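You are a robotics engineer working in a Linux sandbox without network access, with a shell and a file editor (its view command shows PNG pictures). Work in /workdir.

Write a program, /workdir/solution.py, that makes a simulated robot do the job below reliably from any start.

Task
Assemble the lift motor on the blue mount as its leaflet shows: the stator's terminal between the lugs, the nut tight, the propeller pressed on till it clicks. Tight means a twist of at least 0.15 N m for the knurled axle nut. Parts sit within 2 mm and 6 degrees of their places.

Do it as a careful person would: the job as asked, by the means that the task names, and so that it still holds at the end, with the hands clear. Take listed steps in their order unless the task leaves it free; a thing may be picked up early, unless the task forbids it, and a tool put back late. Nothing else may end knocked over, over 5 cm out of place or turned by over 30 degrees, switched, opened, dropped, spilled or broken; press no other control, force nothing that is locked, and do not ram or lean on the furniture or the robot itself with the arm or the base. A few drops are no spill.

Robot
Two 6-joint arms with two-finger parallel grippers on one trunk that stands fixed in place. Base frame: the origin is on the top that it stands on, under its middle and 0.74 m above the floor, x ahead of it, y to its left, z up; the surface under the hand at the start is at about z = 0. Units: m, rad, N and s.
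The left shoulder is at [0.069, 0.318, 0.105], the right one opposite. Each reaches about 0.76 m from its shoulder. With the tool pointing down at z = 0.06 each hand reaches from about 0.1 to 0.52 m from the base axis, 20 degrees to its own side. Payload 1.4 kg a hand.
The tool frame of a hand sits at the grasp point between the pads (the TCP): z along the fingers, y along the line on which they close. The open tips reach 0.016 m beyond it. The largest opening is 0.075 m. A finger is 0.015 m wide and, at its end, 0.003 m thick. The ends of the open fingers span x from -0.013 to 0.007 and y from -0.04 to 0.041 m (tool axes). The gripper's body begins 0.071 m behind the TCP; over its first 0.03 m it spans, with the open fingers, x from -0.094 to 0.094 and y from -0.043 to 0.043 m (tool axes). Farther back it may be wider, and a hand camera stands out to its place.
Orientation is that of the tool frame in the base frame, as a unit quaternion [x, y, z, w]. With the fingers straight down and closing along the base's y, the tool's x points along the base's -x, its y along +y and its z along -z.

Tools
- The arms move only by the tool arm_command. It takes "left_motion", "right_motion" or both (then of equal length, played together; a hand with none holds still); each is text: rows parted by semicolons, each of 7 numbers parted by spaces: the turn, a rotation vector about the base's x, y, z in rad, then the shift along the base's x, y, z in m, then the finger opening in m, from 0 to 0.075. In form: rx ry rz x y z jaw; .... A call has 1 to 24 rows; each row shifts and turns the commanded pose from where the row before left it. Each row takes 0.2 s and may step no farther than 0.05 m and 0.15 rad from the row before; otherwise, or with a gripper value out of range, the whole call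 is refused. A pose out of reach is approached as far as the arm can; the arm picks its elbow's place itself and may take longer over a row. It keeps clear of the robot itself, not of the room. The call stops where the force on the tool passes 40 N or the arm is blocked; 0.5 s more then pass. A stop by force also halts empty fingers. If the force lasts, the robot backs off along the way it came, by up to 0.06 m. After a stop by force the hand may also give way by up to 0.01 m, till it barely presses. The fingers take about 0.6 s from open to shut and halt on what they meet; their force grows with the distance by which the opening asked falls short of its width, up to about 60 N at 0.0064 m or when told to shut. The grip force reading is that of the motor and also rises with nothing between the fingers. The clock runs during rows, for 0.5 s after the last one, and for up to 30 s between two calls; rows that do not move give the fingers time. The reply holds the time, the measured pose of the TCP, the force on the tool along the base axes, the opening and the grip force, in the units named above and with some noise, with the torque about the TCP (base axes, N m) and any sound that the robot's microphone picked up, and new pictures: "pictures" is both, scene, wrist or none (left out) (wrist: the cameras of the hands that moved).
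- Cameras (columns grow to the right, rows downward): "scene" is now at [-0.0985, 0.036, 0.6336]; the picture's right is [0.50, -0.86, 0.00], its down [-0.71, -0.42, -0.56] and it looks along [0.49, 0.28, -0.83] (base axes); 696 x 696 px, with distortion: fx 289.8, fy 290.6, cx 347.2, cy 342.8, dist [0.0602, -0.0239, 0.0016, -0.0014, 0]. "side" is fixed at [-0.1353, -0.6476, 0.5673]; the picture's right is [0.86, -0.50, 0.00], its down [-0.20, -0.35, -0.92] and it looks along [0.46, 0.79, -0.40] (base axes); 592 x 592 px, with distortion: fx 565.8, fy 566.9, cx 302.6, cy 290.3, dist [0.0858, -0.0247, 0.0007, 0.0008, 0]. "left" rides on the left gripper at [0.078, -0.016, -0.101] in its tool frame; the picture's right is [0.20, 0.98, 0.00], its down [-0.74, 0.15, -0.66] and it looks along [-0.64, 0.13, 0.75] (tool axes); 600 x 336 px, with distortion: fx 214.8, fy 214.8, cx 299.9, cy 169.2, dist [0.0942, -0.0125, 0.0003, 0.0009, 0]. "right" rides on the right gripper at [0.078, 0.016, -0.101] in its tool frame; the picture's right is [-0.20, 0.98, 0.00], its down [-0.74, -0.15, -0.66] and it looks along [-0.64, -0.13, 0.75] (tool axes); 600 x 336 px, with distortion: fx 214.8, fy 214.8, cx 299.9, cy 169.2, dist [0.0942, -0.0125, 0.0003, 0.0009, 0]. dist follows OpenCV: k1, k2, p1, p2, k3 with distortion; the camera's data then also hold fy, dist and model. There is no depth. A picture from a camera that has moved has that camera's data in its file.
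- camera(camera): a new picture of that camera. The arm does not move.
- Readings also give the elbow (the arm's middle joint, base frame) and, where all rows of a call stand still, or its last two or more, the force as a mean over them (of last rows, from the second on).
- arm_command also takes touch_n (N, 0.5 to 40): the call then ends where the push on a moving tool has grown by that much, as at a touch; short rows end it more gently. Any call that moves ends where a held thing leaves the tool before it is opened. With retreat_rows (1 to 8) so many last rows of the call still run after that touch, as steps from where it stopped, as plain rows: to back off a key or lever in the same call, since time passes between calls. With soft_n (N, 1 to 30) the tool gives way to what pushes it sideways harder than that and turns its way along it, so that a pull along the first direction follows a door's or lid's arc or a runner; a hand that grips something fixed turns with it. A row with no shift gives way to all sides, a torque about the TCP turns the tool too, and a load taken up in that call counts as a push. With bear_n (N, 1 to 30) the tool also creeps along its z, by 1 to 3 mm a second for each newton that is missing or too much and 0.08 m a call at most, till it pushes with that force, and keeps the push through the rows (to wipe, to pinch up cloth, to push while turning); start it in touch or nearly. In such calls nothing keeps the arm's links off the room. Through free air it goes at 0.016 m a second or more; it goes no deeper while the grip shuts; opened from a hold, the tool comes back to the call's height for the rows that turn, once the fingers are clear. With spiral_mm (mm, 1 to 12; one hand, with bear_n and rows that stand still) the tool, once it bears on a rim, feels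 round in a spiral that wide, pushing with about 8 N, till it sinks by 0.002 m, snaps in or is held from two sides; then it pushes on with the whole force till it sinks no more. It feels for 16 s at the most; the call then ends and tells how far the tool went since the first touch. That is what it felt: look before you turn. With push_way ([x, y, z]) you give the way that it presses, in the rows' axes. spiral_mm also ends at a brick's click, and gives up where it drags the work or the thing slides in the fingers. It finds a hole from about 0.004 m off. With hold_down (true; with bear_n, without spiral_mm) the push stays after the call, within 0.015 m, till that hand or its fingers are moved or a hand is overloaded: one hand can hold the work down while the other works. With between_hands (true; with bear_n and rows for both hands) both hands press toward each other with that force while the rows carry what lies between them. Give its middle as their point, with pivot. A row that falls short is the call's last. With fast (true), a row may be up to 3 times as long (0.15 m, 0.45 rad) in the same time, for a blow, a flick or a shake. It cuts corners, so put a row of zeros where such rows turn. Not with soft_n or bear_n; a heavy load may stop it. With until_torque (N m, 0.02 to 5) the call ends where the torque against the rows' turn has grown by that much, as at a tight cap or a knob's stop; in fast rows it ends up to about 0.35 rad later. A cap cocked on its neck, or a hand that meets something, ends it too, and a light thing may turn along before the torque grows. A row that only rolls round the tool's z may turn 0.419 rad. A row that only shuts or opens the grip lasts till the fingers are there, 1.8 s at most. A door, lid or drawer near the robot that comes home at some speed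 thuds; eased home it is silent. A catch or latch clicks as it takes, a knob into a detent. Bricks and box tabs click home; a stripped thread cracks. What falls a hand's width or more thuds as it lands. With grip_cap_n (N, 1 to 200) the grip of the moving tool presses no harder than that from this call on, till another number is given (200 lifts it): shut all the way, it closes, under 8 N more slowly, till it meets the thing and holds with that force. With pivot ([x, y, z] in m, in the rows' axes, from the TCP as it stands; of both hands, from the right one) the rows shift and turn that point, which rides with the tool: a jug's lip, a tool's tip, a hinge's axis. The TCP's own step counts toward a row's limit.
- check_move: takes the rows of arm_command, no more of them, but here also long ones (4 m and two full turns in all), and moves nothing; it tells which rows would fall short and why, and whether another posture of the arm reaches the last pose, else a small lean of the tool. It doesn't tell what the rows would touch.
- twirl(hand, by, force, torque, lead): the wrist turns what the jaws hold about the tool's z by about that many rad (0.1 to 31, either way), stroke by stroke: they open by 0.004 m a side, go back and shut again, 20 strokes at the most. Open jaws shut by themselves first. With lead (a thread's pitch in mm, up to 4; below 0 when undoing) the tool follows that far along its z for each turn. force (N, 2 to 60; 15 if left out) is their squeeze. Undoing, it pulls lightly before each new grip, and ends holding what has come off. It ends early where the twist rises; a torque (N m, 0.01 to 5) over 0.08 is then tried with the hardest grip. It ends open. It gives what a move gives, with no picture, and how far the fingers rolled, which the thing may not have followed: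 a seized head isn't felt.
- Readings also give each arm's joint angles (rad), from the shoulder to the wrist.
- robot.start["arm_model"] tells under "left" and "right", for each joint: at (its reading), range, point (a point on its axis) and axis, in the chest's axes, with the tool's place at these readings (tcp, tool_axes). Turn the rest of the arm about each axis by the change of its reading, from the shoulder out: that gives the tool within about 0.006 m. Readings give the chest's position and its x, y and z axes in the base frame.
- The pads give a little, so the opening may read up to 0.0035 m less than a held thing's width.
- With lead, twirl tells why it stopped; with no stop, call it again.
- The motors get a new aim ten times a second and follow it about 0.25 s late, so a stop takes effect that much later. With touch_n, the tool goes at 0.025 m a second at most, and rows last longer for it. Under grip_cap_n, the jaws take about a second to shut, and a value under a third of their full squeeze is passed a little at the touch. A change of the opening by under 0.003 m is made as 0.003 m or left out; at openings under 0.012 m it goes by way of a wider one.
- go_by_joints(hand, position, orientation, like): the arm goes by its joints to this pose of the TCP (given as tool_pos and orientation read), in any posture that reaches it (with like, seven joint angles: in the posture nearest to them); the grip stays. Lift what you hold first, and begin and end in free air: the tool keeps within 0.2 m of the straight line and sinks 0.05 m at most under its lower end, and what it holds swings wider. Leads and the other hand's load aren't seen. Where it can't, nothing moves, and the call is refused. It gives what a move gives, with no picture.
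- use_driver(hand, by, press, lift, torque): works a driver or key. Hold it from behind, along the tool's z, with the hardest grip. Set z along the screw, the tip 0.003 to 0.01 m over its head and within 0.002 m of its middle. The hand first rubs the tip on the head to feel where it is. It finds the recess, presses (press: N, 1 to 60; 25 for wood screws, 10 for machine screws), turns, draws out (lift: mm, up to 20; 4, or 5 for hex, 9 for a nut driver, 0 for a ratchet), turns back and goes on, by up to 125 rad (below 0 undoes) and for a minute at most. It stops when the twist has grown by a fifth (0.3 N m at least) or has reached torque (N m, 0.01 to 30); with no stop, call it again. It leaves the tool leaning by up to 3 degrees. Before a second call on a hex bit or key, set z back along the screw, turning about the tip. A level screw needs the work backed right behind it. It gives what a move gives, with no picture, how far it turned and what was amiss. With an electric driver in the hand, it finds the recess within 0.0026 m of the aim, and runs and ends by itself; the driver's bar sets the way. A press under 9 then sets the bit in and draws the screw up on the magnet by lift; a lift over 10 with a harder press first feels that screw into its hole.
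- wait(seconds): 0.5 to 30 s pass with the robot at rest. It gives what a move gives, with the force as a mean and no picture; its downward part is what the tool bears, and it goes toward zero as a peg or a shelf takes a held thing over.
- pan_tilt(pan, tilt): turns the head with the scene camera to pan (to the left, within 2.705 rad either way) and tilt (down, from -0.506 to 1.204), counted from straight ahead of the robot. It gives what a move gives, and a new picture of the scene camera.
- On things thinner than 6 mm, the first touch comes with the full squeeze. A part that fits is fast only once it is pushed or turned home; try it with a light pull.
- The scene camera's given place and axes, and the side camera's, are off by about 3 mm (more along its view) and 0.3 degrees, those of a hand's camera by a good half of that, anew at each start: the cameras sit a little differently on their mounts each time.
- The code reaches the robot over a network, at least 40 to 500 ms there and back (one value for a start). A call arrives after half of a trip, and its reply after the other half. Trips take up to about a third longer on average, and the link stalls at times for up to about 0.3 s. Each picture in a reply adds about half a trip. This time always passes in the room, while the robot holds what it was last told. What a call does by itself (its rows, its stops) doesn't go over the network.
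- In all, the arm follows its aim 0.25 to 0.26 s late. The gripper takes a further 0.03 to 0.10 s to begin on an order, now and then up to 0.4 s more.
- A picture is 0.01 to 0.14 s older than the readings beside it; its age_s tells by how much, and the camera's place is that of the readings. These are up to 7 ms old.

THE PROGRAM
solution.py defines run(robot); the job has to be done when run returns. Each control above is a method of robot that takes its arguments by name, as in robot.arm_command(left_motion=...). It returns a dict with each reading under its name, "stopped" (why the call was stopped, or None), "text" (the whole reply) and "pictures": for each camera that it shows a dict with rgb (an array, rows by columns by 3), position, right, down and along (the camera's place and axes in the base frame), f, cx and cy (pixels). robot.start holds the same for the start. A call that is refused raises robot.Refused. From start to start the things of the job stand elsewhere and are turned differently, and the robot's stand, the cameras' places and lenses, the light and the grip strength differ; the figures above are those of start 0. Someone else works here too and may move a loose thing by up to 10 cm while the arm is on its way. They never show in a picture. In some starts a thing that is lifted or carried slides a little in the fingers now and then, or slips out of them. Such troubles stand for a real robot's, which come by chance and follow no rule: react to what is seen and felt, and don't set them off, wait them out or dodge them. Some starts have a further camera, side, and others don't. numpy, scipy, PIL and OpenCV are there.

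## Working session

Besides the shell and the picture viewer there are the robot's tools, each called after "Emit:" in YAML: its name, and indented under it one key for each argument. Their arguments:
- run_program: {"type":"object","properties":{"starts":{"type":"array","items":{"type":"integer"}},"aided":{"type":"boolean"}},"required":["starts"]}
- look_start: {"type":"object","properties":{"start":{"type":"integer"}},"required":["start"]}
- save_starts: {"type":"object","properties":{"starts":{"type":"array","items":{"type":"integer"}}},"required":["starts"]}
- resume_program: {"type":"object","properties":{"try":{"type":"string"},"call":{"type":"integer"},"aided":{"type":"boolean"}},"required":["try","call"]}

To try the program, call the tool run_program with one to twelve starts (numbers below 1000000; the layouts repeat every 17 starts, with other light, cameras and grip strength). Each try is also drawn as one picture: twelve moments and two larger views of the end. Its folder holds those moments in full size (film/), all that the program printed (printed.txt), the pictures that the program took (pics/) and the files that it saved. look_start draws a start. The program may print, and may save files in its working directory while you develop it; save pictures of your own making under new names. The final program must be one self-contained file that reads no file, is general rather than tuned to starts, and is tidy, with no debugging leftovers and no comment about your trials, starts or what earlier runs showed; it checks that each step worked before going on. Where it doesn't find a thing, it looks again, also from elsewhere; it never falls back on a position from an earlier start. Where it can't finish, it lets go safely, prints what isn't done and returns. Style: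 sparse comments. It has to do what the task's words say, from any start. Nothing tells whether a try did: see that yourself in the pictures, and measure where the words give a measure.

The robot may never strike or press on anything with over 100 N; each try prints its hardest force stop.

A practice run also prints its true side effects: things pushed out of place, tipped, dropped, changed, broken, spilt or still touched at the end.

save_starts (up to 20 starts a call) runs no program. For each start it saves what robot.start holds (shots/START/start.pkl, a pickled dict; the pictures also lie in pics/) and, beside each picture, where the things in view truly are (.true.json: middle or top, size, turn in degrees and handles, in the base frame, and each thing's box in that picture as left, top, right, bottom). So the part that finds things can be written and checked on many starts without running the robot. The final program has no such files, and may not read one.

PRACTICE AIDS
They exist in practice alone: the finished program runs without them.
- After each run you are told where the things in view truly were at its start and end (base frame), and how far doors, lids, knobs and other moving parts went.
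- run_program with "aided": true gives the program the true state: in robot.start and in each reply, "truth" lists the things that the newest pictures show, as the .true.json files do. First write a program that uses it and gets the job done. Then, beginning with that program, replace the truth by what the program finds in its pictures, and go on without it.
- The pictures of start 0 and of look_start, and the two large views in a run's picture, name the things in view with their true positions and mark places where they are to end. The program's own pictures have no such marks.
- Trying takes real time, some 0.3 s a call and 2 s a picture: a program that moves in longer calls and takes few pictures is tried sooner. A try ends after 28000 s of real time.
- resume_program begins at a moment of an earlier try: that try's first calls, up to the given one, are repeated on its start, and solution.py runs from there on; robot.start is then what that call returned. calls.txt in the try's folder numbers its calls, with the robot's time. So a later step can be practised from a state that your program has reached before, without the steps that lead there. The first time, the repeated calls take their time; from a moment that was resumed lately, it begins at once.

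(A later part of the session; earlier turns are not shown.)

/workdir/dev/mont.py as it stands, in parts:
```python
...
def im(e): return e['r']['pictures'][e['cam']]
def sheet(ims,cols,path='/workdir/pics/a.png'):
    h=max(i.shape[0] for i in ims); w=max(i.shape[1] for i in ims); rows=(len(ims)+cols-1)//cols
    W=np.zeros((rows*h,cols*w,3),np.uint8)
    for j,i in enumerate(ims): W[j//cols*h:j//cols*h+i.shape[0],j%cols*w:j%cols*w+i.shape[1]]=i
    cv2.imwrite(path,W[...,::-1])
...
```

Emit:
run_program:
  starts: [227,228,229,230,231,232,233,234,235,236,237,238]

```text
start 227: the program ran to its end; ended at 713 s after 434 calls; force stops 0; side effects: none; picture: runs/062_start227/film.png
truly, at the start (base frame, m): ball bearing middle [0.307, -0.091, 0.022], turned 84.0 degrees; ball bearing middle [0.367, -0.098, 0.022], turned 84.0 degrees; brass bearing spacer middle [0.302, -0.146, 0.023], turned 84.0 degrees; copper-wound stator middle [0.376, -0.176, 0.019], turned -96.0 degrees; rotor bell middle [0.263, -0.204, 0.02], turned 118.0 degrees; knurled axle nut middle [0.472, -0.199, 0.018], turned 84.0 degrees; spinner propeller middle [0.337, 0.224, 0.02], turned -55.0 degrees; red motor arm middle [0.374, -0.37, 0.039], turned 90.0 degrees; white motor arm middle [0.43, -0.37, 0.039], turned 90.0 degrees; white motor arm middle [0.318, -0.37, 0.039], turned 90.0 degrees; arm board middle [0.397, -0.37, 0.009], turned -90.0 degrees; top plate middle [0.512, -0.37, 0.023], turned 0.0 degrees; red motor arm middle [0.262, -0.37, 0.039], turned 90.0 degrees; motor parts board middle [0.392, -0.146, 0.012], turned -96.0 degrees; lift motor leaflet middle [0.643, 0.025, 0.133], turned -89.0 degrees; quadcopter hub plate middle [0.375,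 -0.67, 0.024], turned -90.0 degrees
truly, at the end (base frame, m): ball bearing middle [0.367, 0.05, 0.038], turned 91.0 degrees; ball bearing middle [0.367, 0.05, 0.055], turned 90.0 degrees; brass bearing spacer middle [0.367, 0.05, 0.047], turned 103.0 degrees; copper-wound stator middle [0.359, 0.05, 0.041], turned -90.0 degrees; rotor bell middle [0.366, 0.051, 0.051], turned 120.0 degrees; knurled axle nut middle [0.367, 0.05, 0.069], turned 133.0 degrees; spinner propeller middle [0.366, 0.051, 0.079], turned -92.0 degrees; white motor arm middle [0.318, -0.37, 0.039], turned 90.0 degrees; red motor arm middle [0.374, -0.37, 0.039], turned 90.0 degrees; red motor arm middle [0.262, -0.37, 0.039], turned 90.0 degrees; white motor arm middle [0.43, -0.37, 0.039], turned 90.0 degrees; arm board middle [0.397, -0.37, 0.009], turned -90.0 degrees; top plate middle [0.512, -0.37, 0.023], turned 0.0 degrees; motor parts board middle [0.392, -0.146, 0.012], turned -96.0 degrees; quadcopter hub plate middle [0.375, -0.67, 0.024], turned -90.0 degrees; red signal plug middle [-0.088, 0.311, 0.007], turned 0.0 degrees
The lift motor is assembled.

start 228: the program ran to its end; ended at 580 s after 379 calls; force stops 0; side effects: none; picture: runs/062_start228/film.png
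truly, at the start (base frame, m): ball bearing middle [0.192, 0.167, 0.022], turned 85.0 degrees; ball bearing middle [0.252, 0.162, 0.022], turned 85.0 degrees; brass bearing spacer middle [0.188, 0.112, 0.023], turned 85.0 degrees; copper-wound stator middle [0.263, 0.084, 0.019], turned -95.0 degrees; rotor bell middle [0.324, 0.237, 0.018], turned 147.0 degrees; knurled axle nut middle [0.375, 0.052, 0.018], turned 105.0 degrees; spinner propeller middle [0.225, 0.443, 0.02], turned -6.0 degrees; lift motor leaflet middle [0.565, 0.244, 0.133], turned -98.0 degrees; quadcopter hub plate middle [0.325, -0.42, 0.024], turned -90.0 degrees; white motor arm middle [0.38, -0.12, 0.039], turned 90.0 degrees; arm board middle [0.347, -0.12, 0.009], turned -90.0 degrees; top plate middle [0.462, -0.12, 0.023], turned 0.0 degrees; red motor arm middle [0.324, -0.12, 0.039], turned 90.0 degrees; quadcopter leaflet middle [0.596, -0.42, 0.133], turned -90.0 degrees; white motor arm middle [0.268, -0.12, 0.039], turned 90.0 degrees; motor parts board middle [0.278, 0.115, 0.012], turned -95.0 degrees
truly, at the end (base frame, m): ball bearing middle [0.317, 0.3, 0.055], turned 126.0 degrees; ball bearing middle [0.317, 0.3, 0.038], turned 120.0 degrees; brass bearing spacer middle [0.317, 0.3, 0.047], turned 143.0 degrees; copper-wound stator middle [0.309, 0.3, 0.041], turned -91.0 degrees; rotor bell middle [0.316, 0.3, 0.051], turned -120.0 degrees; knurled axle nut middle [0.317, 0.3, 0.069], turned 162.0 degrees; spinner propeller middle [0.316, 0.3, 0.079], turned -93.0 degrees; quadcopter hub plate middle [0.325, -0.42, 0.024], turned -90.0 degrees; quadcopter leaflet middle [0.596, -0.42, 0.133], turned -90.0 degrees; arm board middle [0.347, -0.12, 0.009], turned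 -90.0 degrees; red motor arm middle [0.324, -0.12, 0.039], turned 90.0 degrees; white motor arm middle [0.268, -0.12, 0.039], turned 90.0 degrees; white motor arm middle [0.38, -0.12, 0.039], turned 90.0 degrees; red motor arm middle [0.212, -0.12, 0.039], turned 90.0 degrees; flight controller middle [0.412, -0.665, 0.016], turned -90.0 degrees; top plate middle [0.462, -0.12, 0.023], turned 0.0 degrees
The lift motor is assembled.

start 229: the program ran to its end; ended at 850 s after 417 calls; force stops 0; side effects: none; picture: runs/062_start229/film.png
truly, at the start (base frame, m): ball bearing middle [0.301, -0.105, 0.022], turned 104.0 degrees; ball bearing middle [0.359, -0.091, 0.022], turned 104.0 degrees; brass bearing spacer middle [0.314, -0.159, 0.023], turned 104.0 degrees; copper-wound stator middle [0.394, -0.161, 0.019], turned -76.0 degrees; rotor bell middle [0.212, -0.003, 0.014], turned 10.0 degrees; knurled axle nut middle [0.492, -0.149, 0.018], turned 104.0 degrees; spinner propeller middle [0.319, 0.183, 0.02], turned 132.0 degrees; red motor arm middle [0.374, -0.37, 0.039], turned 90.0 degrees; white motor arm middle [0.43, -0.37, 0.039], turned 90.0 degrees; white motor arm middle [0.318, -0.37, 0.039], turned 90.0 degrees; arm board middle [0.397, -0.37, 0.009], turned -90.0 degrees; top plate middle [0.512, -0.37, 0.023], turned 0.0 degrees; red motor arm middle [0.262, -0.37, 0.039], turned 90.0 degrees; motor parts board middle [0.399, -0.127, 0.012], turned -76.0 degrees; lift motor leaflet middle [0.646, 0.05, 0.133], turned -90.0 degrees; quadcopter hub plate middle [0.375, -0.67, 0.024], turned -90.0 degrees
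truly, at the end (base frame, m): ball bearing middle [0.367, 0.05, 0.055], turned 116.0 degrees; ball bearing middle [0.367, 0.05, 0.038], turned 119.0 degrees; brass bearing spacer middle [0.367, 0.05, 0.047], turned 119.0 degrees; copper-wound stator middle [0.359, 0.05, 0.041], turned -90.0 degrees; rotor bell middle [0.366, 0.05, 0.051], turned -5.0 degrees; knurled axle nut middle [0.367, 0.05, 0.069], turned 160.0 degrees; spinner propeller middle [0.366, 0.05, 0.079], turned 88.0 degrees; white motor arm middle [0.318, -0.37, 0.039], turned 90.0 degrees; red motor arm middle [0.262, -0.37, 0.039], turned 90.0 degrees; red motor arm middle [0.374, -0.37, 0.039], turned 90.0 degrees; arm board middle [0.397, -0.37, 0.009], turned -90.0 degrees; white motor arm middle [0.43, -0.37, 0.039], turned 90.0 degrees; top plate middle [0.512, -0.37, 0.023], turned 0.0 degrees; quadcopter hub plate middle [0.375, -0.67, 0.024], turned -90.0 degrees; motor parts board middle [0.399, -0.127, 0.012], turned -76.0 degrees; red signal plug middle [-0.088, 0.311, 0.007], turned 0.0 degrees
The lift motor is assembled.

start 230: the program ran to its end; ended at 587 s after 372 calls; force stops 0; side effects: none; picture: runs/062_start230/film.png
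truly, at the start (base frame, m): ball bearing middle [0.123, 0.118, 0.022], turned 98.0 degrees; ball bearing middle [0.183, 0.126, 0.022], turned 98.0 degrees; brass bearing spacer middle [0.13, 0.064, 0.023], turned 98.0 degrees; copper-wound stator middle [0.21, 0.052, 0.019], turned -82.0 degrees; rotor bell middle [0.14, -0.012, 0.02], turned -81.0 degrees; knurled axle nut middle [0.308, 0.052, 0.018], turned 98.0 degrees; spinner propeller middle [0.282, 0.323, 0.021], turned -74.0 degrees; lift motor leaflet middle [0.544, 0.234, 0.133], turned -90.0 degrees; top plate middle [0.412, -0.17, 0.023], turned 0.0 degrees; white motor arm middle [0.33, -0.17, 0.039], turned 90.0 degrees; arm board middle [0.297, -0.17, 0.009], turned -90.0 degrees; red motor arm middle [0.274, -0.17, 0.039], turned 90.0 degrees; quadcopter leaflet middle [0.546, -0.47, 0.133], turned -90.0 degrees; white motor arm middle [0.218, -0.17, 0.039], turned 90.0 degrees; quadcopter hub plate middle [0.275, -0.47, 0.024], turned -90.0 degrees; red motor arm middle [0.162, -0.17, 0.039], turned 90.0 degrees
truly, at the end (base frame, m): ball bearing middle [0.267, 0.25, 0.055], turned 162.0 degrees; ball bearing middle [0.267, 0.25, 0.038], turned 140.0 degrees; brass bearing spacer middle [0.267, 0.25, 0.047], turned 157.0 degrees; copper-wound stator middle [0.259, 0.25, 0.041], turned -90.0 degrees; rotor bell middle [0.266, 0.25, 0.051], turned -18.0 degrees; knurled axle nut middle [0.267, 0.25, 0.069], turned 136.0 degrees; spinner propeller middle [0.266, 0.25, 0.079], turned -90.0 degrees; quadcopter hub plate middle [0.275, -0.47, 0.024], turned -90.0 degrees; quadcopter leaflet middle [0.546, -0.47, 0.133], turned -90.0 degrees; white motor arm middle [0.33, -0.17, 0.039], turned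 90.0 degrees; arm board middle [0.297, -0.17, 0.009], turned -90.0 degrees; red motor arm middle [0.274, -0.17, 0.039], turned 90.0 degrees; white motor arm middle [0.218, -0.17, 0.039], turned 90.0 degrees; top plate middle [0.412, -0.17, 0.023], turned 0.0 degrees; red motor arm middle [0.162, -0.17, 0.039], turned 90.0 degrees; flight controller middle [0.362, -0.715, 0.016], turned -90.0 degrees
The lift motor is assembled.

start 231: the program ran to its end; ended at 652 s after 416 calls; force stops 0; side effects: none; picture: runs/062_start231/film.png
truly, at the start (base frame, m): ball bearing middle [0.314, -0.105, 0.022], turned 91.0 degrees; ball bearing middle [0.374, -0.105, 0.022], turned 91.0 degrees; brass bearing spacer middle [0.314, -0.16, 0.023], turned 91.0 degrees; copper-wound stator middle [0.392, -0.182, 0.019], turned -89.0 degrees; rotor bell middle [0.101, -0.023, 0.014], turned 128.0 degrees; knurled axle nut middle [0.483, -0.158, 0.018], turned 80.0 degrees; spinner propeller middle [0.367, 0.176, 0.02], turned -15.0 degrees; red motor arm middle [0.374, -0.37, 0.039], turned 90.0 degrees; white motor arm middle [0.43, -0.37, 0.039], turned 90.0 degrees; white motor arm middle [0.318, -0.37, 0.039], turned 90.0 degrees; arm board middle [0.397, -0.37, 0.009], turned -90.0 degrees; top plate middle [0.512, -0.37, 0.023], turned 0.0 degrees; red motor arm middle [0.262, -0.37, 0.039], turned 90.0 degrees; motor parts board middle [0.404, -0.15, 0.012], turned -89.0 degrees; lift motor leaflet middle [0.646, 0.05, 0.133], turned -90.0 degrees; quadcopter hub plate middle [0.375, -0.67, 0.024], turned -90.0 degrees
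truly, at the end (base frame, m): ball bearing middle [0.367, 0.05, 0.055], turned 94.0 degrees; ball bearing middle [0.367, 0.05, 0.038], turned 108.0 degrees; brass bearing spacer middle [0.367, 0.05, 0.047], turned 110.0 degrees; copper-wound stator middle [0.359, 0.05, 0.041], turned -91.0 degrees; rotor bell middle [0.367, 0.051, 0.051], turned 93.0 degrees; knurled axle nut middle [0.367, 0.05, 0.069], turned 133.0 degrees; spinner propeller middle [0.367, 0.051, 0.079], turned -93.0 degrees; white motor arm middle [0.318, -0.37, 0.039], turned 90.0 degrees; red motor arm middle [0.262, -0.37, 0.039], turned 90.0 degrees; red motor arm middle [0.374, -0.37, 0.039], turned 90.0 degrees; arm board middle [0.397, -0.37, 0.009], turned -90.0 degrees; white motor arm middle [0.43, -0.37, 0.039], turned 90.0 degrees; top plate middle [0.512, -0.37, 0.023], turned 0.0 degrees; motor parts board middle [0.404, -0.15, 0.012], turned -90.0 degrees; quadcopter hub plate middle [0.375, -0.67, 0.024], turned -90.0 degrees; red signal plug middle [-0.088, 0.311, 0.007], turned 0.0 degrees
The lift motor is assembled.

start 232: the program ran to its end; ended at 600 s after 384 calls; force stops 0; side effects: none; picture: runs/062_start232/film.png
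truly, at the start (base frame, m): ball bearing middle [0.199, 0.206, 0.022], turned 95.0 degrees; ball bearing middle [0.259, 0.211, 0.022], turned 95.0 degrees; brass bearing spacer middle [0.204, 0.151, 0.023], turned 95.0 degrees; copper-wound stator middle [0.282, 0.136, 0.019], turned -85.0 degrees; rotor bell middle [0.185, 0.086, 0.021], turned -152.0 degrees; knurled axle nut middle [0.38, 0.154, 0.018], turned -167.0 degrees; spinner propeller middle [0.26, 0.468, 0.02], turned 131.0 degrees; lift motor leaflet middle [0.542, 0.33, 0.133], turned -92.0 degrees; quadcopter leaflet middle [0.546, -0.37, 0.133], turned -90.0 degrees; quadcopter hub plate middle [0.275, -0.37, 0.024], turned -90.0 degrees; motor parts board middle [0.293, 0.169, 0.012], turned -85.0 degrees; top plate middle [0.412, -0.07, 0.023], turned 0.0 degrees; white motor arm middle [0.33, -0.07, 0.039], turned 90.0 degrees; arm board middle [0.297, -0.07, 0.009], turned -90.0 degrees; red motor arm middle [0.274, -0.07, 0.039], turned 90.0 degrees; white motor arm middle [0.218, -0.07, 0.039], turned 90.0 degrees
truly, at the end (base frame, m): ball bearing middle [0.267, 0.35, 0.055], turned 93.0 degrees; ball bearing middle [0.267, 0.35, 0.038], turned 131.0 degrees; brass bearing spacer middle [0.267, 0.35, 0.047], turned 168.0 degrees; copper-wound stator middle [0.259, 0.35, 0.041], turned -90.0 degrees; rotor bell middle [0.266, 0.35, 0.051], turned -43.0 degrees; knurled axle nut middle [0.267, 0.35, 0.069], turned -72.0 degrees; spinner propeller middle [0.266, 0.35, 0.079], turned 89.0 degrees; quadcopter hub plate middle [0.275, -0.37, 0.024], turned -90.0 degrees; quadcopter leaflet middle [0.546, -0.37, 0.133], turned -90.0 degrees; flight controller middle [0.362, -0.615,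 0.016], turned -90.0 degrees; clip-in battery middle [0.422, -0.612, 0.021], turned -90.0 degrees; orange push-on propeller middle [0.307, -0.675, 0.022], turned 0.0 degrees; green push-on propeller middle [0.257, -0.675, 0.022], turned 0.0 degrees; gold thumb nut middle [0.362, -0.677, 0.019], turned 90.0 degrees; propeller board middle [0.297, -0.675, 0.014], turned -90.0 degrees; nose camera middle [0.427, -0.671, 0.023], turned -90.0 degrees
The lift motor is assembled.

start 233: the program ran to its end; ended at 702 s after 437 calls; force stops 0; side effects: none; picture: runs/062_start233/film.png
truly, at the start (base frame, m): ball bearing middle [0.202, -0.022, 0.022], turned 66.0 degrees; ball bearing middle [0.257, -0.046, 0.022], turned 66.0 degrees; brass bearing spacer middle [0.18, -0.072, 0.023], turned 66.0 degrees; copper-wound stator middle [0.27, -0.152, 0.019], turned -171.0 degrees; rotor bell middle [0.386, -0.065, 0.021], turned 3.0 degrees; knurled axle nut middle [0.352, -0.159, 0.018], turned -110.0 degrees; spinner propeller middle [0.372, 0.173, 0.02], turned 160.0 degrees; red motor arm middle [0.374, -0.37, 0.039], turned 90.0 degrees; white motor arm middle [0.43, -0.37, 0.039], turned 90.0 degrees; white motor arm middle [0.318, -0.37, 0.039], turned 90.0 degrees; arm board middle [0.397, -0.37, 0.009], turned -90.0 degrees; top plate middle [0.512, -0.37, 0.023], turned 0.0 degrees; red motor arm middle [0.262, -0.37, 0.039], turned 90.0 degrees; motor parts board middle [0.266, -0.099, 0.012], turned -114.0 degrees; lift motor leaflet middle [0.63, -0.032, 0.133], turned -87.0 degrees; quadcopter hub plate middle [0.375, -0.67, 0.024], turned -90.0 degrees
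truly, at the end (base frame, m): ball bearing middle [0.367, 0.05, 0.055], turned 48.0 degrees; ball bearing middle [0.367, 0.05, 0.038], turned 60.0 degrees; brass bearing spacer middle [0.367, 0.05, 0.047], turned 50.0 degrees; copper-wound stator middle [0.358, 0.05, 0.041], turned -89.0 degrees; rotor bell middle [0.366, 0.051, 0.051], turned 16.0 degrees; knurled axle nut middle [0.367, 0.05, 0.069], turned -129.0 degrees; spinner propeller middle [0.366, 0.051, 0.079], turned 88.0 degrees; white motor arm middle [0.318, -0.37, 0.039], turned 90.0 degrees; red motor arm middle [0.374, -0.37, 0.039], turned 90.0 degrees; red motor arm middle [0.262, -0.37, 0.039], turned 90.0 degrees; white motor arm middle [0.43, -0.37, 0.039], turned 90.0 degrees; arm board middle [0.397, -0.37, 0.009], turned -90.0 degrees; top plate middle [0.512, -0.37, 0.023], turned 0.0 degrees; quadcopter hub plate middle [0.375, -0.67, 0.024], turned -90.0 degrees; motor parts board middle [0.267, -0.099, 0.012], turned -114.0 degrees; quadcopter leaflet middle [0.646, -0.67, 0.133], turned -90.0 degrees
The lift motor is assembled.

start 234: the program ran to its end; ended at 754 s after 411 calls; force stops 0; side effects: none; picture: runs/062_start234/film.png
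truly, at the start (base frame, m): ball bearing middle [0.273, -0.097, 0.022], turned 72.0 degrees; ball bearing middle [0.33, -0.115, 0.022], turned 72.0 degrees; brass bearing spacer middle [0.256, -0.15, 0.023], turned 72.0 degrees; copper-wound stator middle [0.354, -0.213, 0.019], turned 151.0 degrees; rotor bell middle [0.101, -0.148, 0.014], turned 122.0 degrees; knurled axle nut middle [0.412, -0.236, 0.018], turned 72.0 degrees; spinner propeller middle [0.263, 0.176, 0.02], turned 82.0 degrees; white motor arm middle [0.38, -0.42, 0.039], turned 90.0 degrees; red motor arm middle [0.324, -0.42, 0.039], turned 90.0 degrees; top plate middle [0.462, -0.42, 0.023], turned 0.0 degrees; motor parts board middle [0.345, -0.167, 0.012], turned -108.0 degrees; arm board middle [0.347, -0.42, 0.009], turned -90.0 degrees; white motor arm middle [0.268, -0.42, 0.039], turned 90.0 degrees; red motor arm middle [0.212, -0.42, 0.039], turned 90.0 degrees; lift motor leaflet middle [0.596, 0.0, 0.133], turned -90.0 degrees; quadcopter hub plate middle [0.325, -0.72, 0.024], turned -90.0 degrees
truly, at the end (base frame, m): ball bearing middle [0.317, 0.0, 0.055], turned 83.0 degrees; ball bearing middle [0.317, 0.0, 0.038], turned 89.0 degrees; brass bearing spacer middle [0.317, 0.0, 0.047], turned 96.0 degrees; copper-wound stator middle [0.309, 0.0, 0.041], turned -90.0 degrees; rotor bell middle [0.316, 0.001, 0.051], turned 53.0 degrees; knurled axle nut middle [0.317, 0.0, 0.069], turned 50.0 degrees; spinner propeller middle [0.316, 0.001, 0.079], turned 87.0 degrees; red motor arm middle [0.324, -0.42, 0.039], turned 90.0 degrees; white motor arm middle [0.268, -0.42, 0.039], turned 90.0 degrees; white motor arm middle [0.38, -0.42, 0.039], turned 90.0 degrees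; arm board middle [0.347, -0.42, 0.009], turned -90.0 degrees; red motor arm middle [0.212, -0.42, 0.039], turned 90.0 degrees; top plate middle [0.462, -0.42, 0.023], turned 0.0 degrees; motor parts board middle [0.345, -0.168, 0.012], turned -108.0 degrees; quadcopter hub plate middle [0.325, -0.72, 0.024], turned -90.0 degrees; quadcopter leaflet middle [0.596, -0.72, 0.133], turned -90.0 degrees
The lift motor is assembled.

start 235: the program ran to its end; ended at 676 s after 418 calls; force stops 0; side effects: none; picture: runs/062_start235/film.png
truly, at the start (base frame, m): ball bearing middle [0.182, -0.076, 0.022], turned 92.0 degrees; ball bearing middle [0.242, -0.074, 0.022], turned 92.0 degrees; brass bearing spacer middle [0.184, -0.131, 0.023], turned 92.0 degrees; copper-wound stator middle [0.262, -0.15, 0.019], turned -88.0 degrees; rotor bell middle [0.509, -0.137, 0.014], turned -65.0 degrees; knurled axle nut middle [0.348, -0.116, 0.018], turned 61.0 degrees; spinner propeller middle [0.322, 0.2, 0.02], turned 120.0 degrees; red motor arm middle [0.374, -0.37, 0.039], turned 90.0 degrees; white motor arm middle [0.43, -0.37, 0.039], turned 90.0 degrees; white motor arm middle [0.318, -0.37, 0.039], turned 90.0 degrees; arm board middle [0.397, -0.37, 0.009], turned -90.0 degrees; top plate middle [0.512, -0.37, 0.023], turned 0.0 degrees; red motor arm middle [0.262, -0.37, 0.039], turned 90.0 degrees; motor parts board middle [0.273, -0.118, 0.012], turned -88.0 degrees; lift motor leaflet middle [0.647, 0.163, 0.133], turned -91.0 degrees; quadcopter hub plate middle [0.375, -0.67, 0.024], turned -90.0 degrees
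truly, at the end (base frame, m): ball bearing middle [0.367, 0.05, 0.055], turned 78.0 degrees; ball bearing middle [0.367, 0.05, 0.038], turned 89.0 degrees; brass bearing spacer middle [0.367, 0.05, 0.047], turned 52.0 degrees; copper-wound stator middle [0.359, 0.05, 0.041], turned -90.0 degrees; rotor bell middle [0.366, 0.051, 0.051], turned -14.0 degrees; knurled axle nut middle [0.367, 0.05, 0.069], turned 73.0 degrees; spinner propeller middle [0.366, 0.051, 0.079], turned 87.0 degrees; white motor arm middle [0.318, -0.37, 0.039], turned 90.0 degrees; red motor arm middle [0.374, -0.37, 0.039], turned 90.0 degrees; red motor arm middle [0.262, -0.37, 0.039], turned 90.0 degrees; white motor arm middle [0.43, -0.37, 0.039], turned 90.0 degrees; arm board middle [0.397, -0.37, 0.009], turned -90.0 degrees; top plate middle [0.512, -0.37, 0.023], turned 0.0 degrees; quadcopter hub plate middle [0.375, -0.67, 0.024], turned -90.0 degrees; motor parts board middle [0.273, -0.118, 0.012], turned -88.0 degrees; red signal plug middle [-0.088, 0.311, 0.007], turned 0.0 degrees
The lift motor is assembled.

start 236: the program ran to its end; ended at 672 s after 456 calls; force stops 0; side effects: none; picture: runs/062_start236/film.png
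truly, at the start (base frame, m): ball bearing middle [0.291, -0.095, 0.022], turned 95.0 degrees; ball bearing middle [0.351, -0.09, 0.022], turned 95.0 degrees; brass bearing spacer middle [0.296, -0.15, 0.023], turned 95.0 degrees; copper-wound stator middle [0.375, -0.165, 0.019], turned -85.0 degrees; rotor bell middle [0.115, -0.103, 0.014], turned -39.0 degrees; knurled axle nut middle [0.479, -0.149, 0.018], turned 161.0 degrees; spinner propeller middle [0.315, 0.205, 0.02], turned -110.0 degrees; red motor arm middle [0.374, -0.37, 0.039], turned 90.0 degrees; white motor arm middle [0.43, -0.37, 0.039], turned 90.0 degrees; white motor arm middle [0.318, -0.37, 0.039], turned 90.0 degrees; arm board middle [0.397, -0.37, 0.009], turned -90.0 degrees; top plate middle [0.512, -0.37, 0.023], turned 0.0 degrees; red motor arm middle [0.262, -0.37, 0.039], turned 90.0 degrees; motor parts board middle [0.385, -0.132, 0.012], turned -85.0 degrees; lift motor leaflet middle [0.637, 0.019, 0.133], turned -89.0 degrees; quadcopter hub plate middle [0.375, -0.67, 0.024], turned -90.0 degrees
truly, at the end (base frame, m): ball bearing middle [0.367, 0.05, 0.038], turned 104.0 degrees; ball bearing middle [0.367, 0.05, 0.055], turned 113.0 degrees; brass bearing spacer middle [0.367, 0.05, 0.047], turned 114.0 degrees; copper-wound stator middle [0.359, 0.05, 0.041], turned -90.0 degrees; rotor bell middle [0.367, 0.05, 0.051], turned -98.0 degrees; knurled axle nut middle [0.367, 0.05, 0.069], turned -125.0 degrees; spinner propeller middle [0.367, 0.05, 0.079], turned -95.0 degrees; white motor arm middle [0.318, -0.37, 0.039], turned 90.0 degrees; red motor arm middle [0.374, -0.37, 0.039], turned 90.0 degrees; red motor arm middle [0.262, -0.37, 0.039], turned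 90.0 degrees; white motor arm middle [0.43, -0.37, 0.039], turned 90.0 degrees; arm board middle [0.397, -0.37, 0.009], turned -90.0 degrees; top plate middle [0.512, -0.37, 0.023], turned 0.0 degrees; motor parts board middle [0.385, -0.133, 0.012], turned -85.0 degrees; quadcopter hub plate middle [0.375, -0.67, 0.024], turned -90.0 degrees; red signal plug middle [-0.088, 0.311, 0.007], turned 0.0 degrees
The lift motor is assembled.

start 237: the program ran to its end; ended at 615 s after 393 calls; force stops 0; side effects: none; picture: runs/062_start237/film.png
truly, at the start (base frame, m): ball bearing middle [0.165, 0.244, 0.022], turned 85.0 degrees; ball bearing middle [0.225, 0.239, 0.022], turned 85.0 degrees; brass bearing spacer middle [0.161, 0.189, 0.023], turned 85.0 degrees; copper-wound stator middle [0.236, 0.161, 0.019], turned -95.0 degrees; rotor bell middle [0.338, 0.398, 0.018], turned -59.0 degrees; knurled axle nut middle [0.332, 0.14, 0.018], turned 85.0 degrees; spinner propeller middle [0.22, 0.511, 0.02], turned -98.0 degrees; quadcopter leaflet middle [0.546, -0.32, 0.133], turned -90.0 degrees; lift motor leaflet middle [0.539, 0.375, 0.133], turned -90.0 degrees; quadcopter hub plate middle [0.275, -0.32, 0.024], turned -90.0 degrees; motor parts board middle [0.251, 0.192, 0.012], turned -95.0 degrees; clip-in battery middle [0.422, -0.562, 0.021], turned -90.0 degrees; flight controller middle [0.362, -0.565, 0.016], turned -90.0 degrees; top plate middle [0.412, -0.02, 0.023], turned 0.0 degrees; white motor arm middle [0.33, -0.02, 0.039], turned 90.0 degrees; arm board middle [0.297, -0.02, 0.009], turned -90.0 degrees
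truly, at the end (base frame, m): ball bearing middle [0.267, 0.4, 0.055], turned 68.0 degrees; ball bearing middle [0.267, 0.4, 0.038], turned 167.0 degrees; brass bearing spacer middle [0.267, 0.4, 0.047], turned -154.0 degrees; copper-wound stator middle [0.259, 0.4, 0.041], turned -90.0 degrees; rotor bell middle [0.266, 0.4, 0.051], turned -30.0 degrees; knurled axle nut middle [0.267, 0.4, 0.069], turned 112.0 degrees; spinner propeller middle [0.266, 0.4, 0.079], turned -91.0 degrees; quadcopter hub plate middle [0.275, -0.32, 0.024], turned -90.0 degrees; flight controller middle [0.362, -0.565, 0.016], turned -90.0 degrees; clip-in battery middle [0.422, -0.562, 0.021], turned -90.0 degrees; quadcopter leaflet middle [0.546, -0.32, 0.133], turned -90.0 degrees; orange push-on propeller middle [0.307, -0.625, 0.022], turned 0.0 degrees; green push-on propeller middle [0.257, -0.625, 0.022], turned 0.0 degrees; gold thumb nut middle [0.362, -0.627, 0.019], turned 90.0 degrees; propeller board middle [0.297, -0.625, 0.014], turned -90.0 degrees; green push-on propeller middle [0.207, -0.625, 0.022], turned 0.0 degrees
The lift motor is assembled.

start 238: the program ran to its end; ended at 654 s after 426 calls; force stops 0; side effects: none; picture: runs/062_start238/film.png
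truly, at the start (base frame, m): ball bearing middle [0.211, 0.18, 0.022], turned 98.0 degrees; ball bearing middle [0.27, 0.188, 0.022], turned 98.0 degrees; brass bearing spacer middle [0.218, 0.126, 0.023], turned 98.0 degrees; copper-wound stator middle [0.3, 0.125, 0.019], turned 79.0 degrees; rotor bell middle [0.188, 0.401, 0.014], turned 139.0 degrees; knurled axle nut middle [0.396, 0.115, 0.018], turned 98.0 degrees; spinner propeller middle [0.303, 0.545, 0.02], turned -76.0 degrees; quadcopter hub plate middle [0.325, -0.37, 0.024], turned -90.0 degrees; quadcopter leaflet middle [0.596, -0.37, 0.133], turned -90.0 degrees; white motor arm middle [0.38, -0.07, 0.039], turned 90.0 degrees; arm board middle [0.347, -0.07, 0.009], turned -90.0 degrees; top plate middle [0.462, -0.07, 0.023], turned 0.0 degrees; red motor arm middle [0.324, -0.07, 0.039], turned 90.0 degrees; white motor arm middle [0.268, -0.07, 0.039], turned 90.0 degrees; red motor arm middle [0.212, -0.07, 0.039], turned 90.0 degrees; flight controller middle [0.412, -0.615, 0.016], turned -90.0 degrees
truly, at the end (base frame, m): ball bearing middle [0.317, 0.35, 0.055], turned 150.0 degrees; ball bearing middle [0.317, 0.35, 0.038], turned 150.0 degrees; brass bearing spacer middle [0.317, 0.35, 0.047], turned 167.0 degrees; copper-wound stator middle [0.309, 0.35, 0.041], turned -89.0 degrees; rotor bell middle [0.316, 0.35, 0.051], turned 65.0 degrees; knurled axle nut middle [0.317, 0.35, 0.069], turned -172.0 degrees; spinner propeller middle [0.316, 0.35, 0.079], turned -90.0 degrees; quadcopter hub plate middle [0.325, -0.37, 0.024], turned -90.0 degrees; quadcopter leaflet middle [0.596, -0.37, 0.133], turned -90.0 degrees; clip-in battery middle [0.472, -0.612, 0.021], turned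 -90.0 degrees; green push-on propeller middle [0.307, -0.675, 0.022], turned 0.0 degrees; orange push-on propeller middle [0.357, -0.675, 0.022], turned 0.0 degrees; green push-on propeller middle [0.257, -0.675, 0.022], turned 0.0 degrees; propeller board middle [0.347, -0.675, 0.014], turned -90.0 degrees; orange push-on propeller middle [0.207, -0.675, 0.022], turned 0.0 degrees; arm board middle [0.347, -0.07, 0.009], turned -90.0 degrees
The lift motor is assembled.
```

```bash
cd /workdir; cp solution.py /tmp/solution_062.py; ls runs/062_start236 runs/062_start236/film
```

```text
runs/062_start236:
calls.txt
film
film.png
pics
printed.txt
solution.py

runs/062_start236/film:
00_0s.png
01_28s.png
02_62s.png
03_96s.png
04_129s.png
05_176s.png
06_233s.png
07_314s.png
08_442s.png
09_522s.png
10_610s.png
11_672s.png
```

View /workdir/runs/062_start236/film.png

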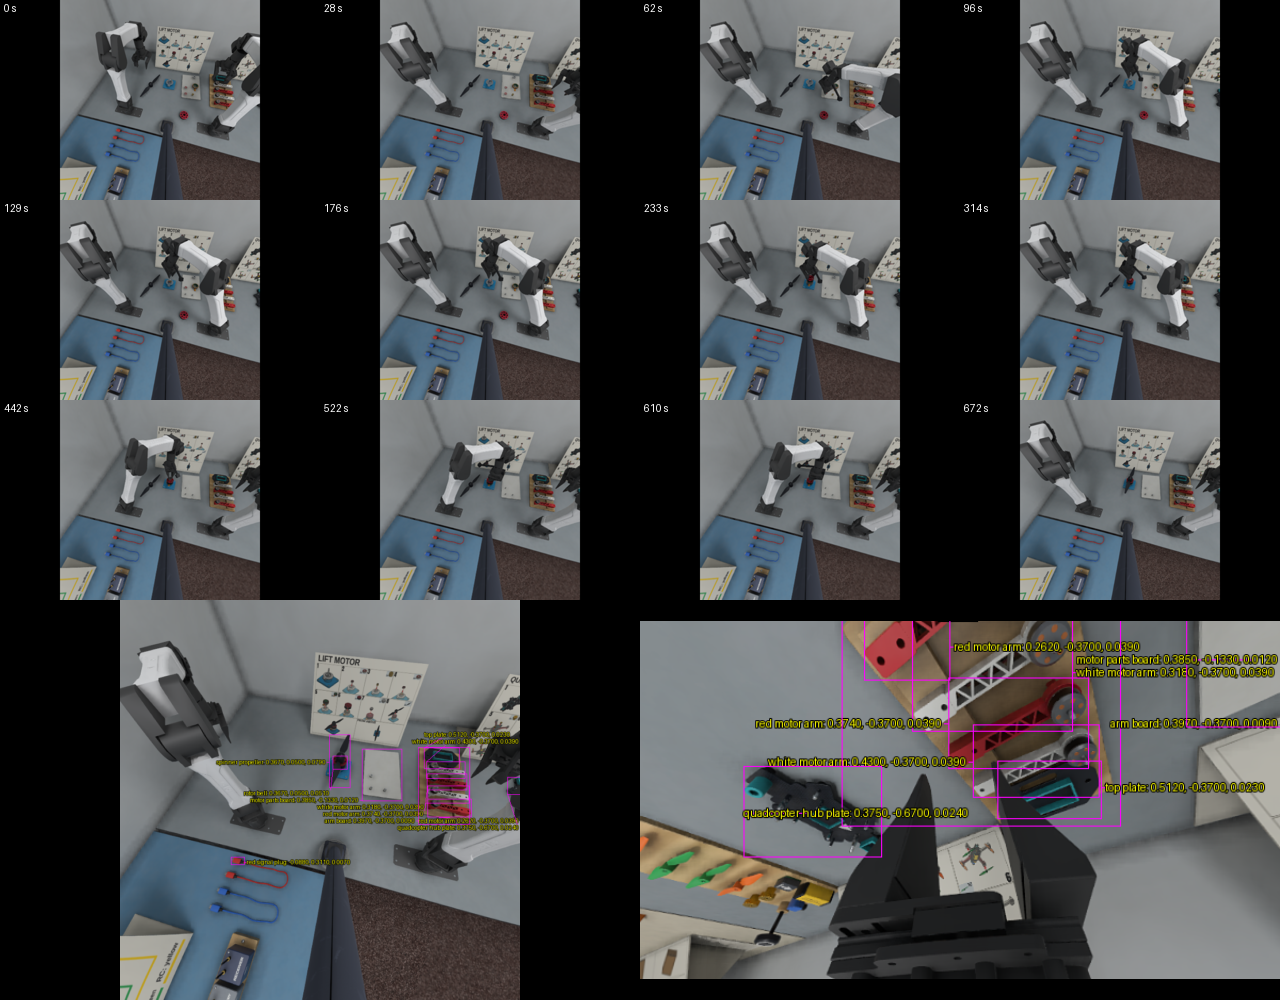

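```bash
cd /workdir; cat > /tmp/k20.py <<'EOF'
import sys,glob,cv2,numpy as np
runs=sorted(sum([glob.glob('/workdir/runs/'+p+'*/film') for p in sys.argv[1:]],[]))
tiles=[]
for d in runs:
    F=sorted(glob.glob(d+'/*.png')); a,b=cv2.imread(F[0]),cv2.imread(F[-1])
    g=lambda x: cv2.cvtColor(x,cv2.COLOR_BGR2GRAY)
    o=np.dstack([g(a),g(b),g(b)])  # yellow/blue fringes = change
    h,w=o.shape[:2]; o=cv2.resize(o[:int(h*.62),int(w*.2):],(420,326),interpolation=cv2.INTER_AREA)
    cv2.putText(o,d.split('/')[-2][-3:],(5,20),0,.7,(0,0,255),2); tiles.append(o)
while len(tiles)%4: tiles.append(tiles[0]*0)
cv2.imwrite('/workdir/pics/a.png',np.vstack([np.hstack(tiles[i:i+4]) for i in range(0,len(tiles),4)]))
EOF
python /tmp/k20.py 062
```

```text
(no output)
```

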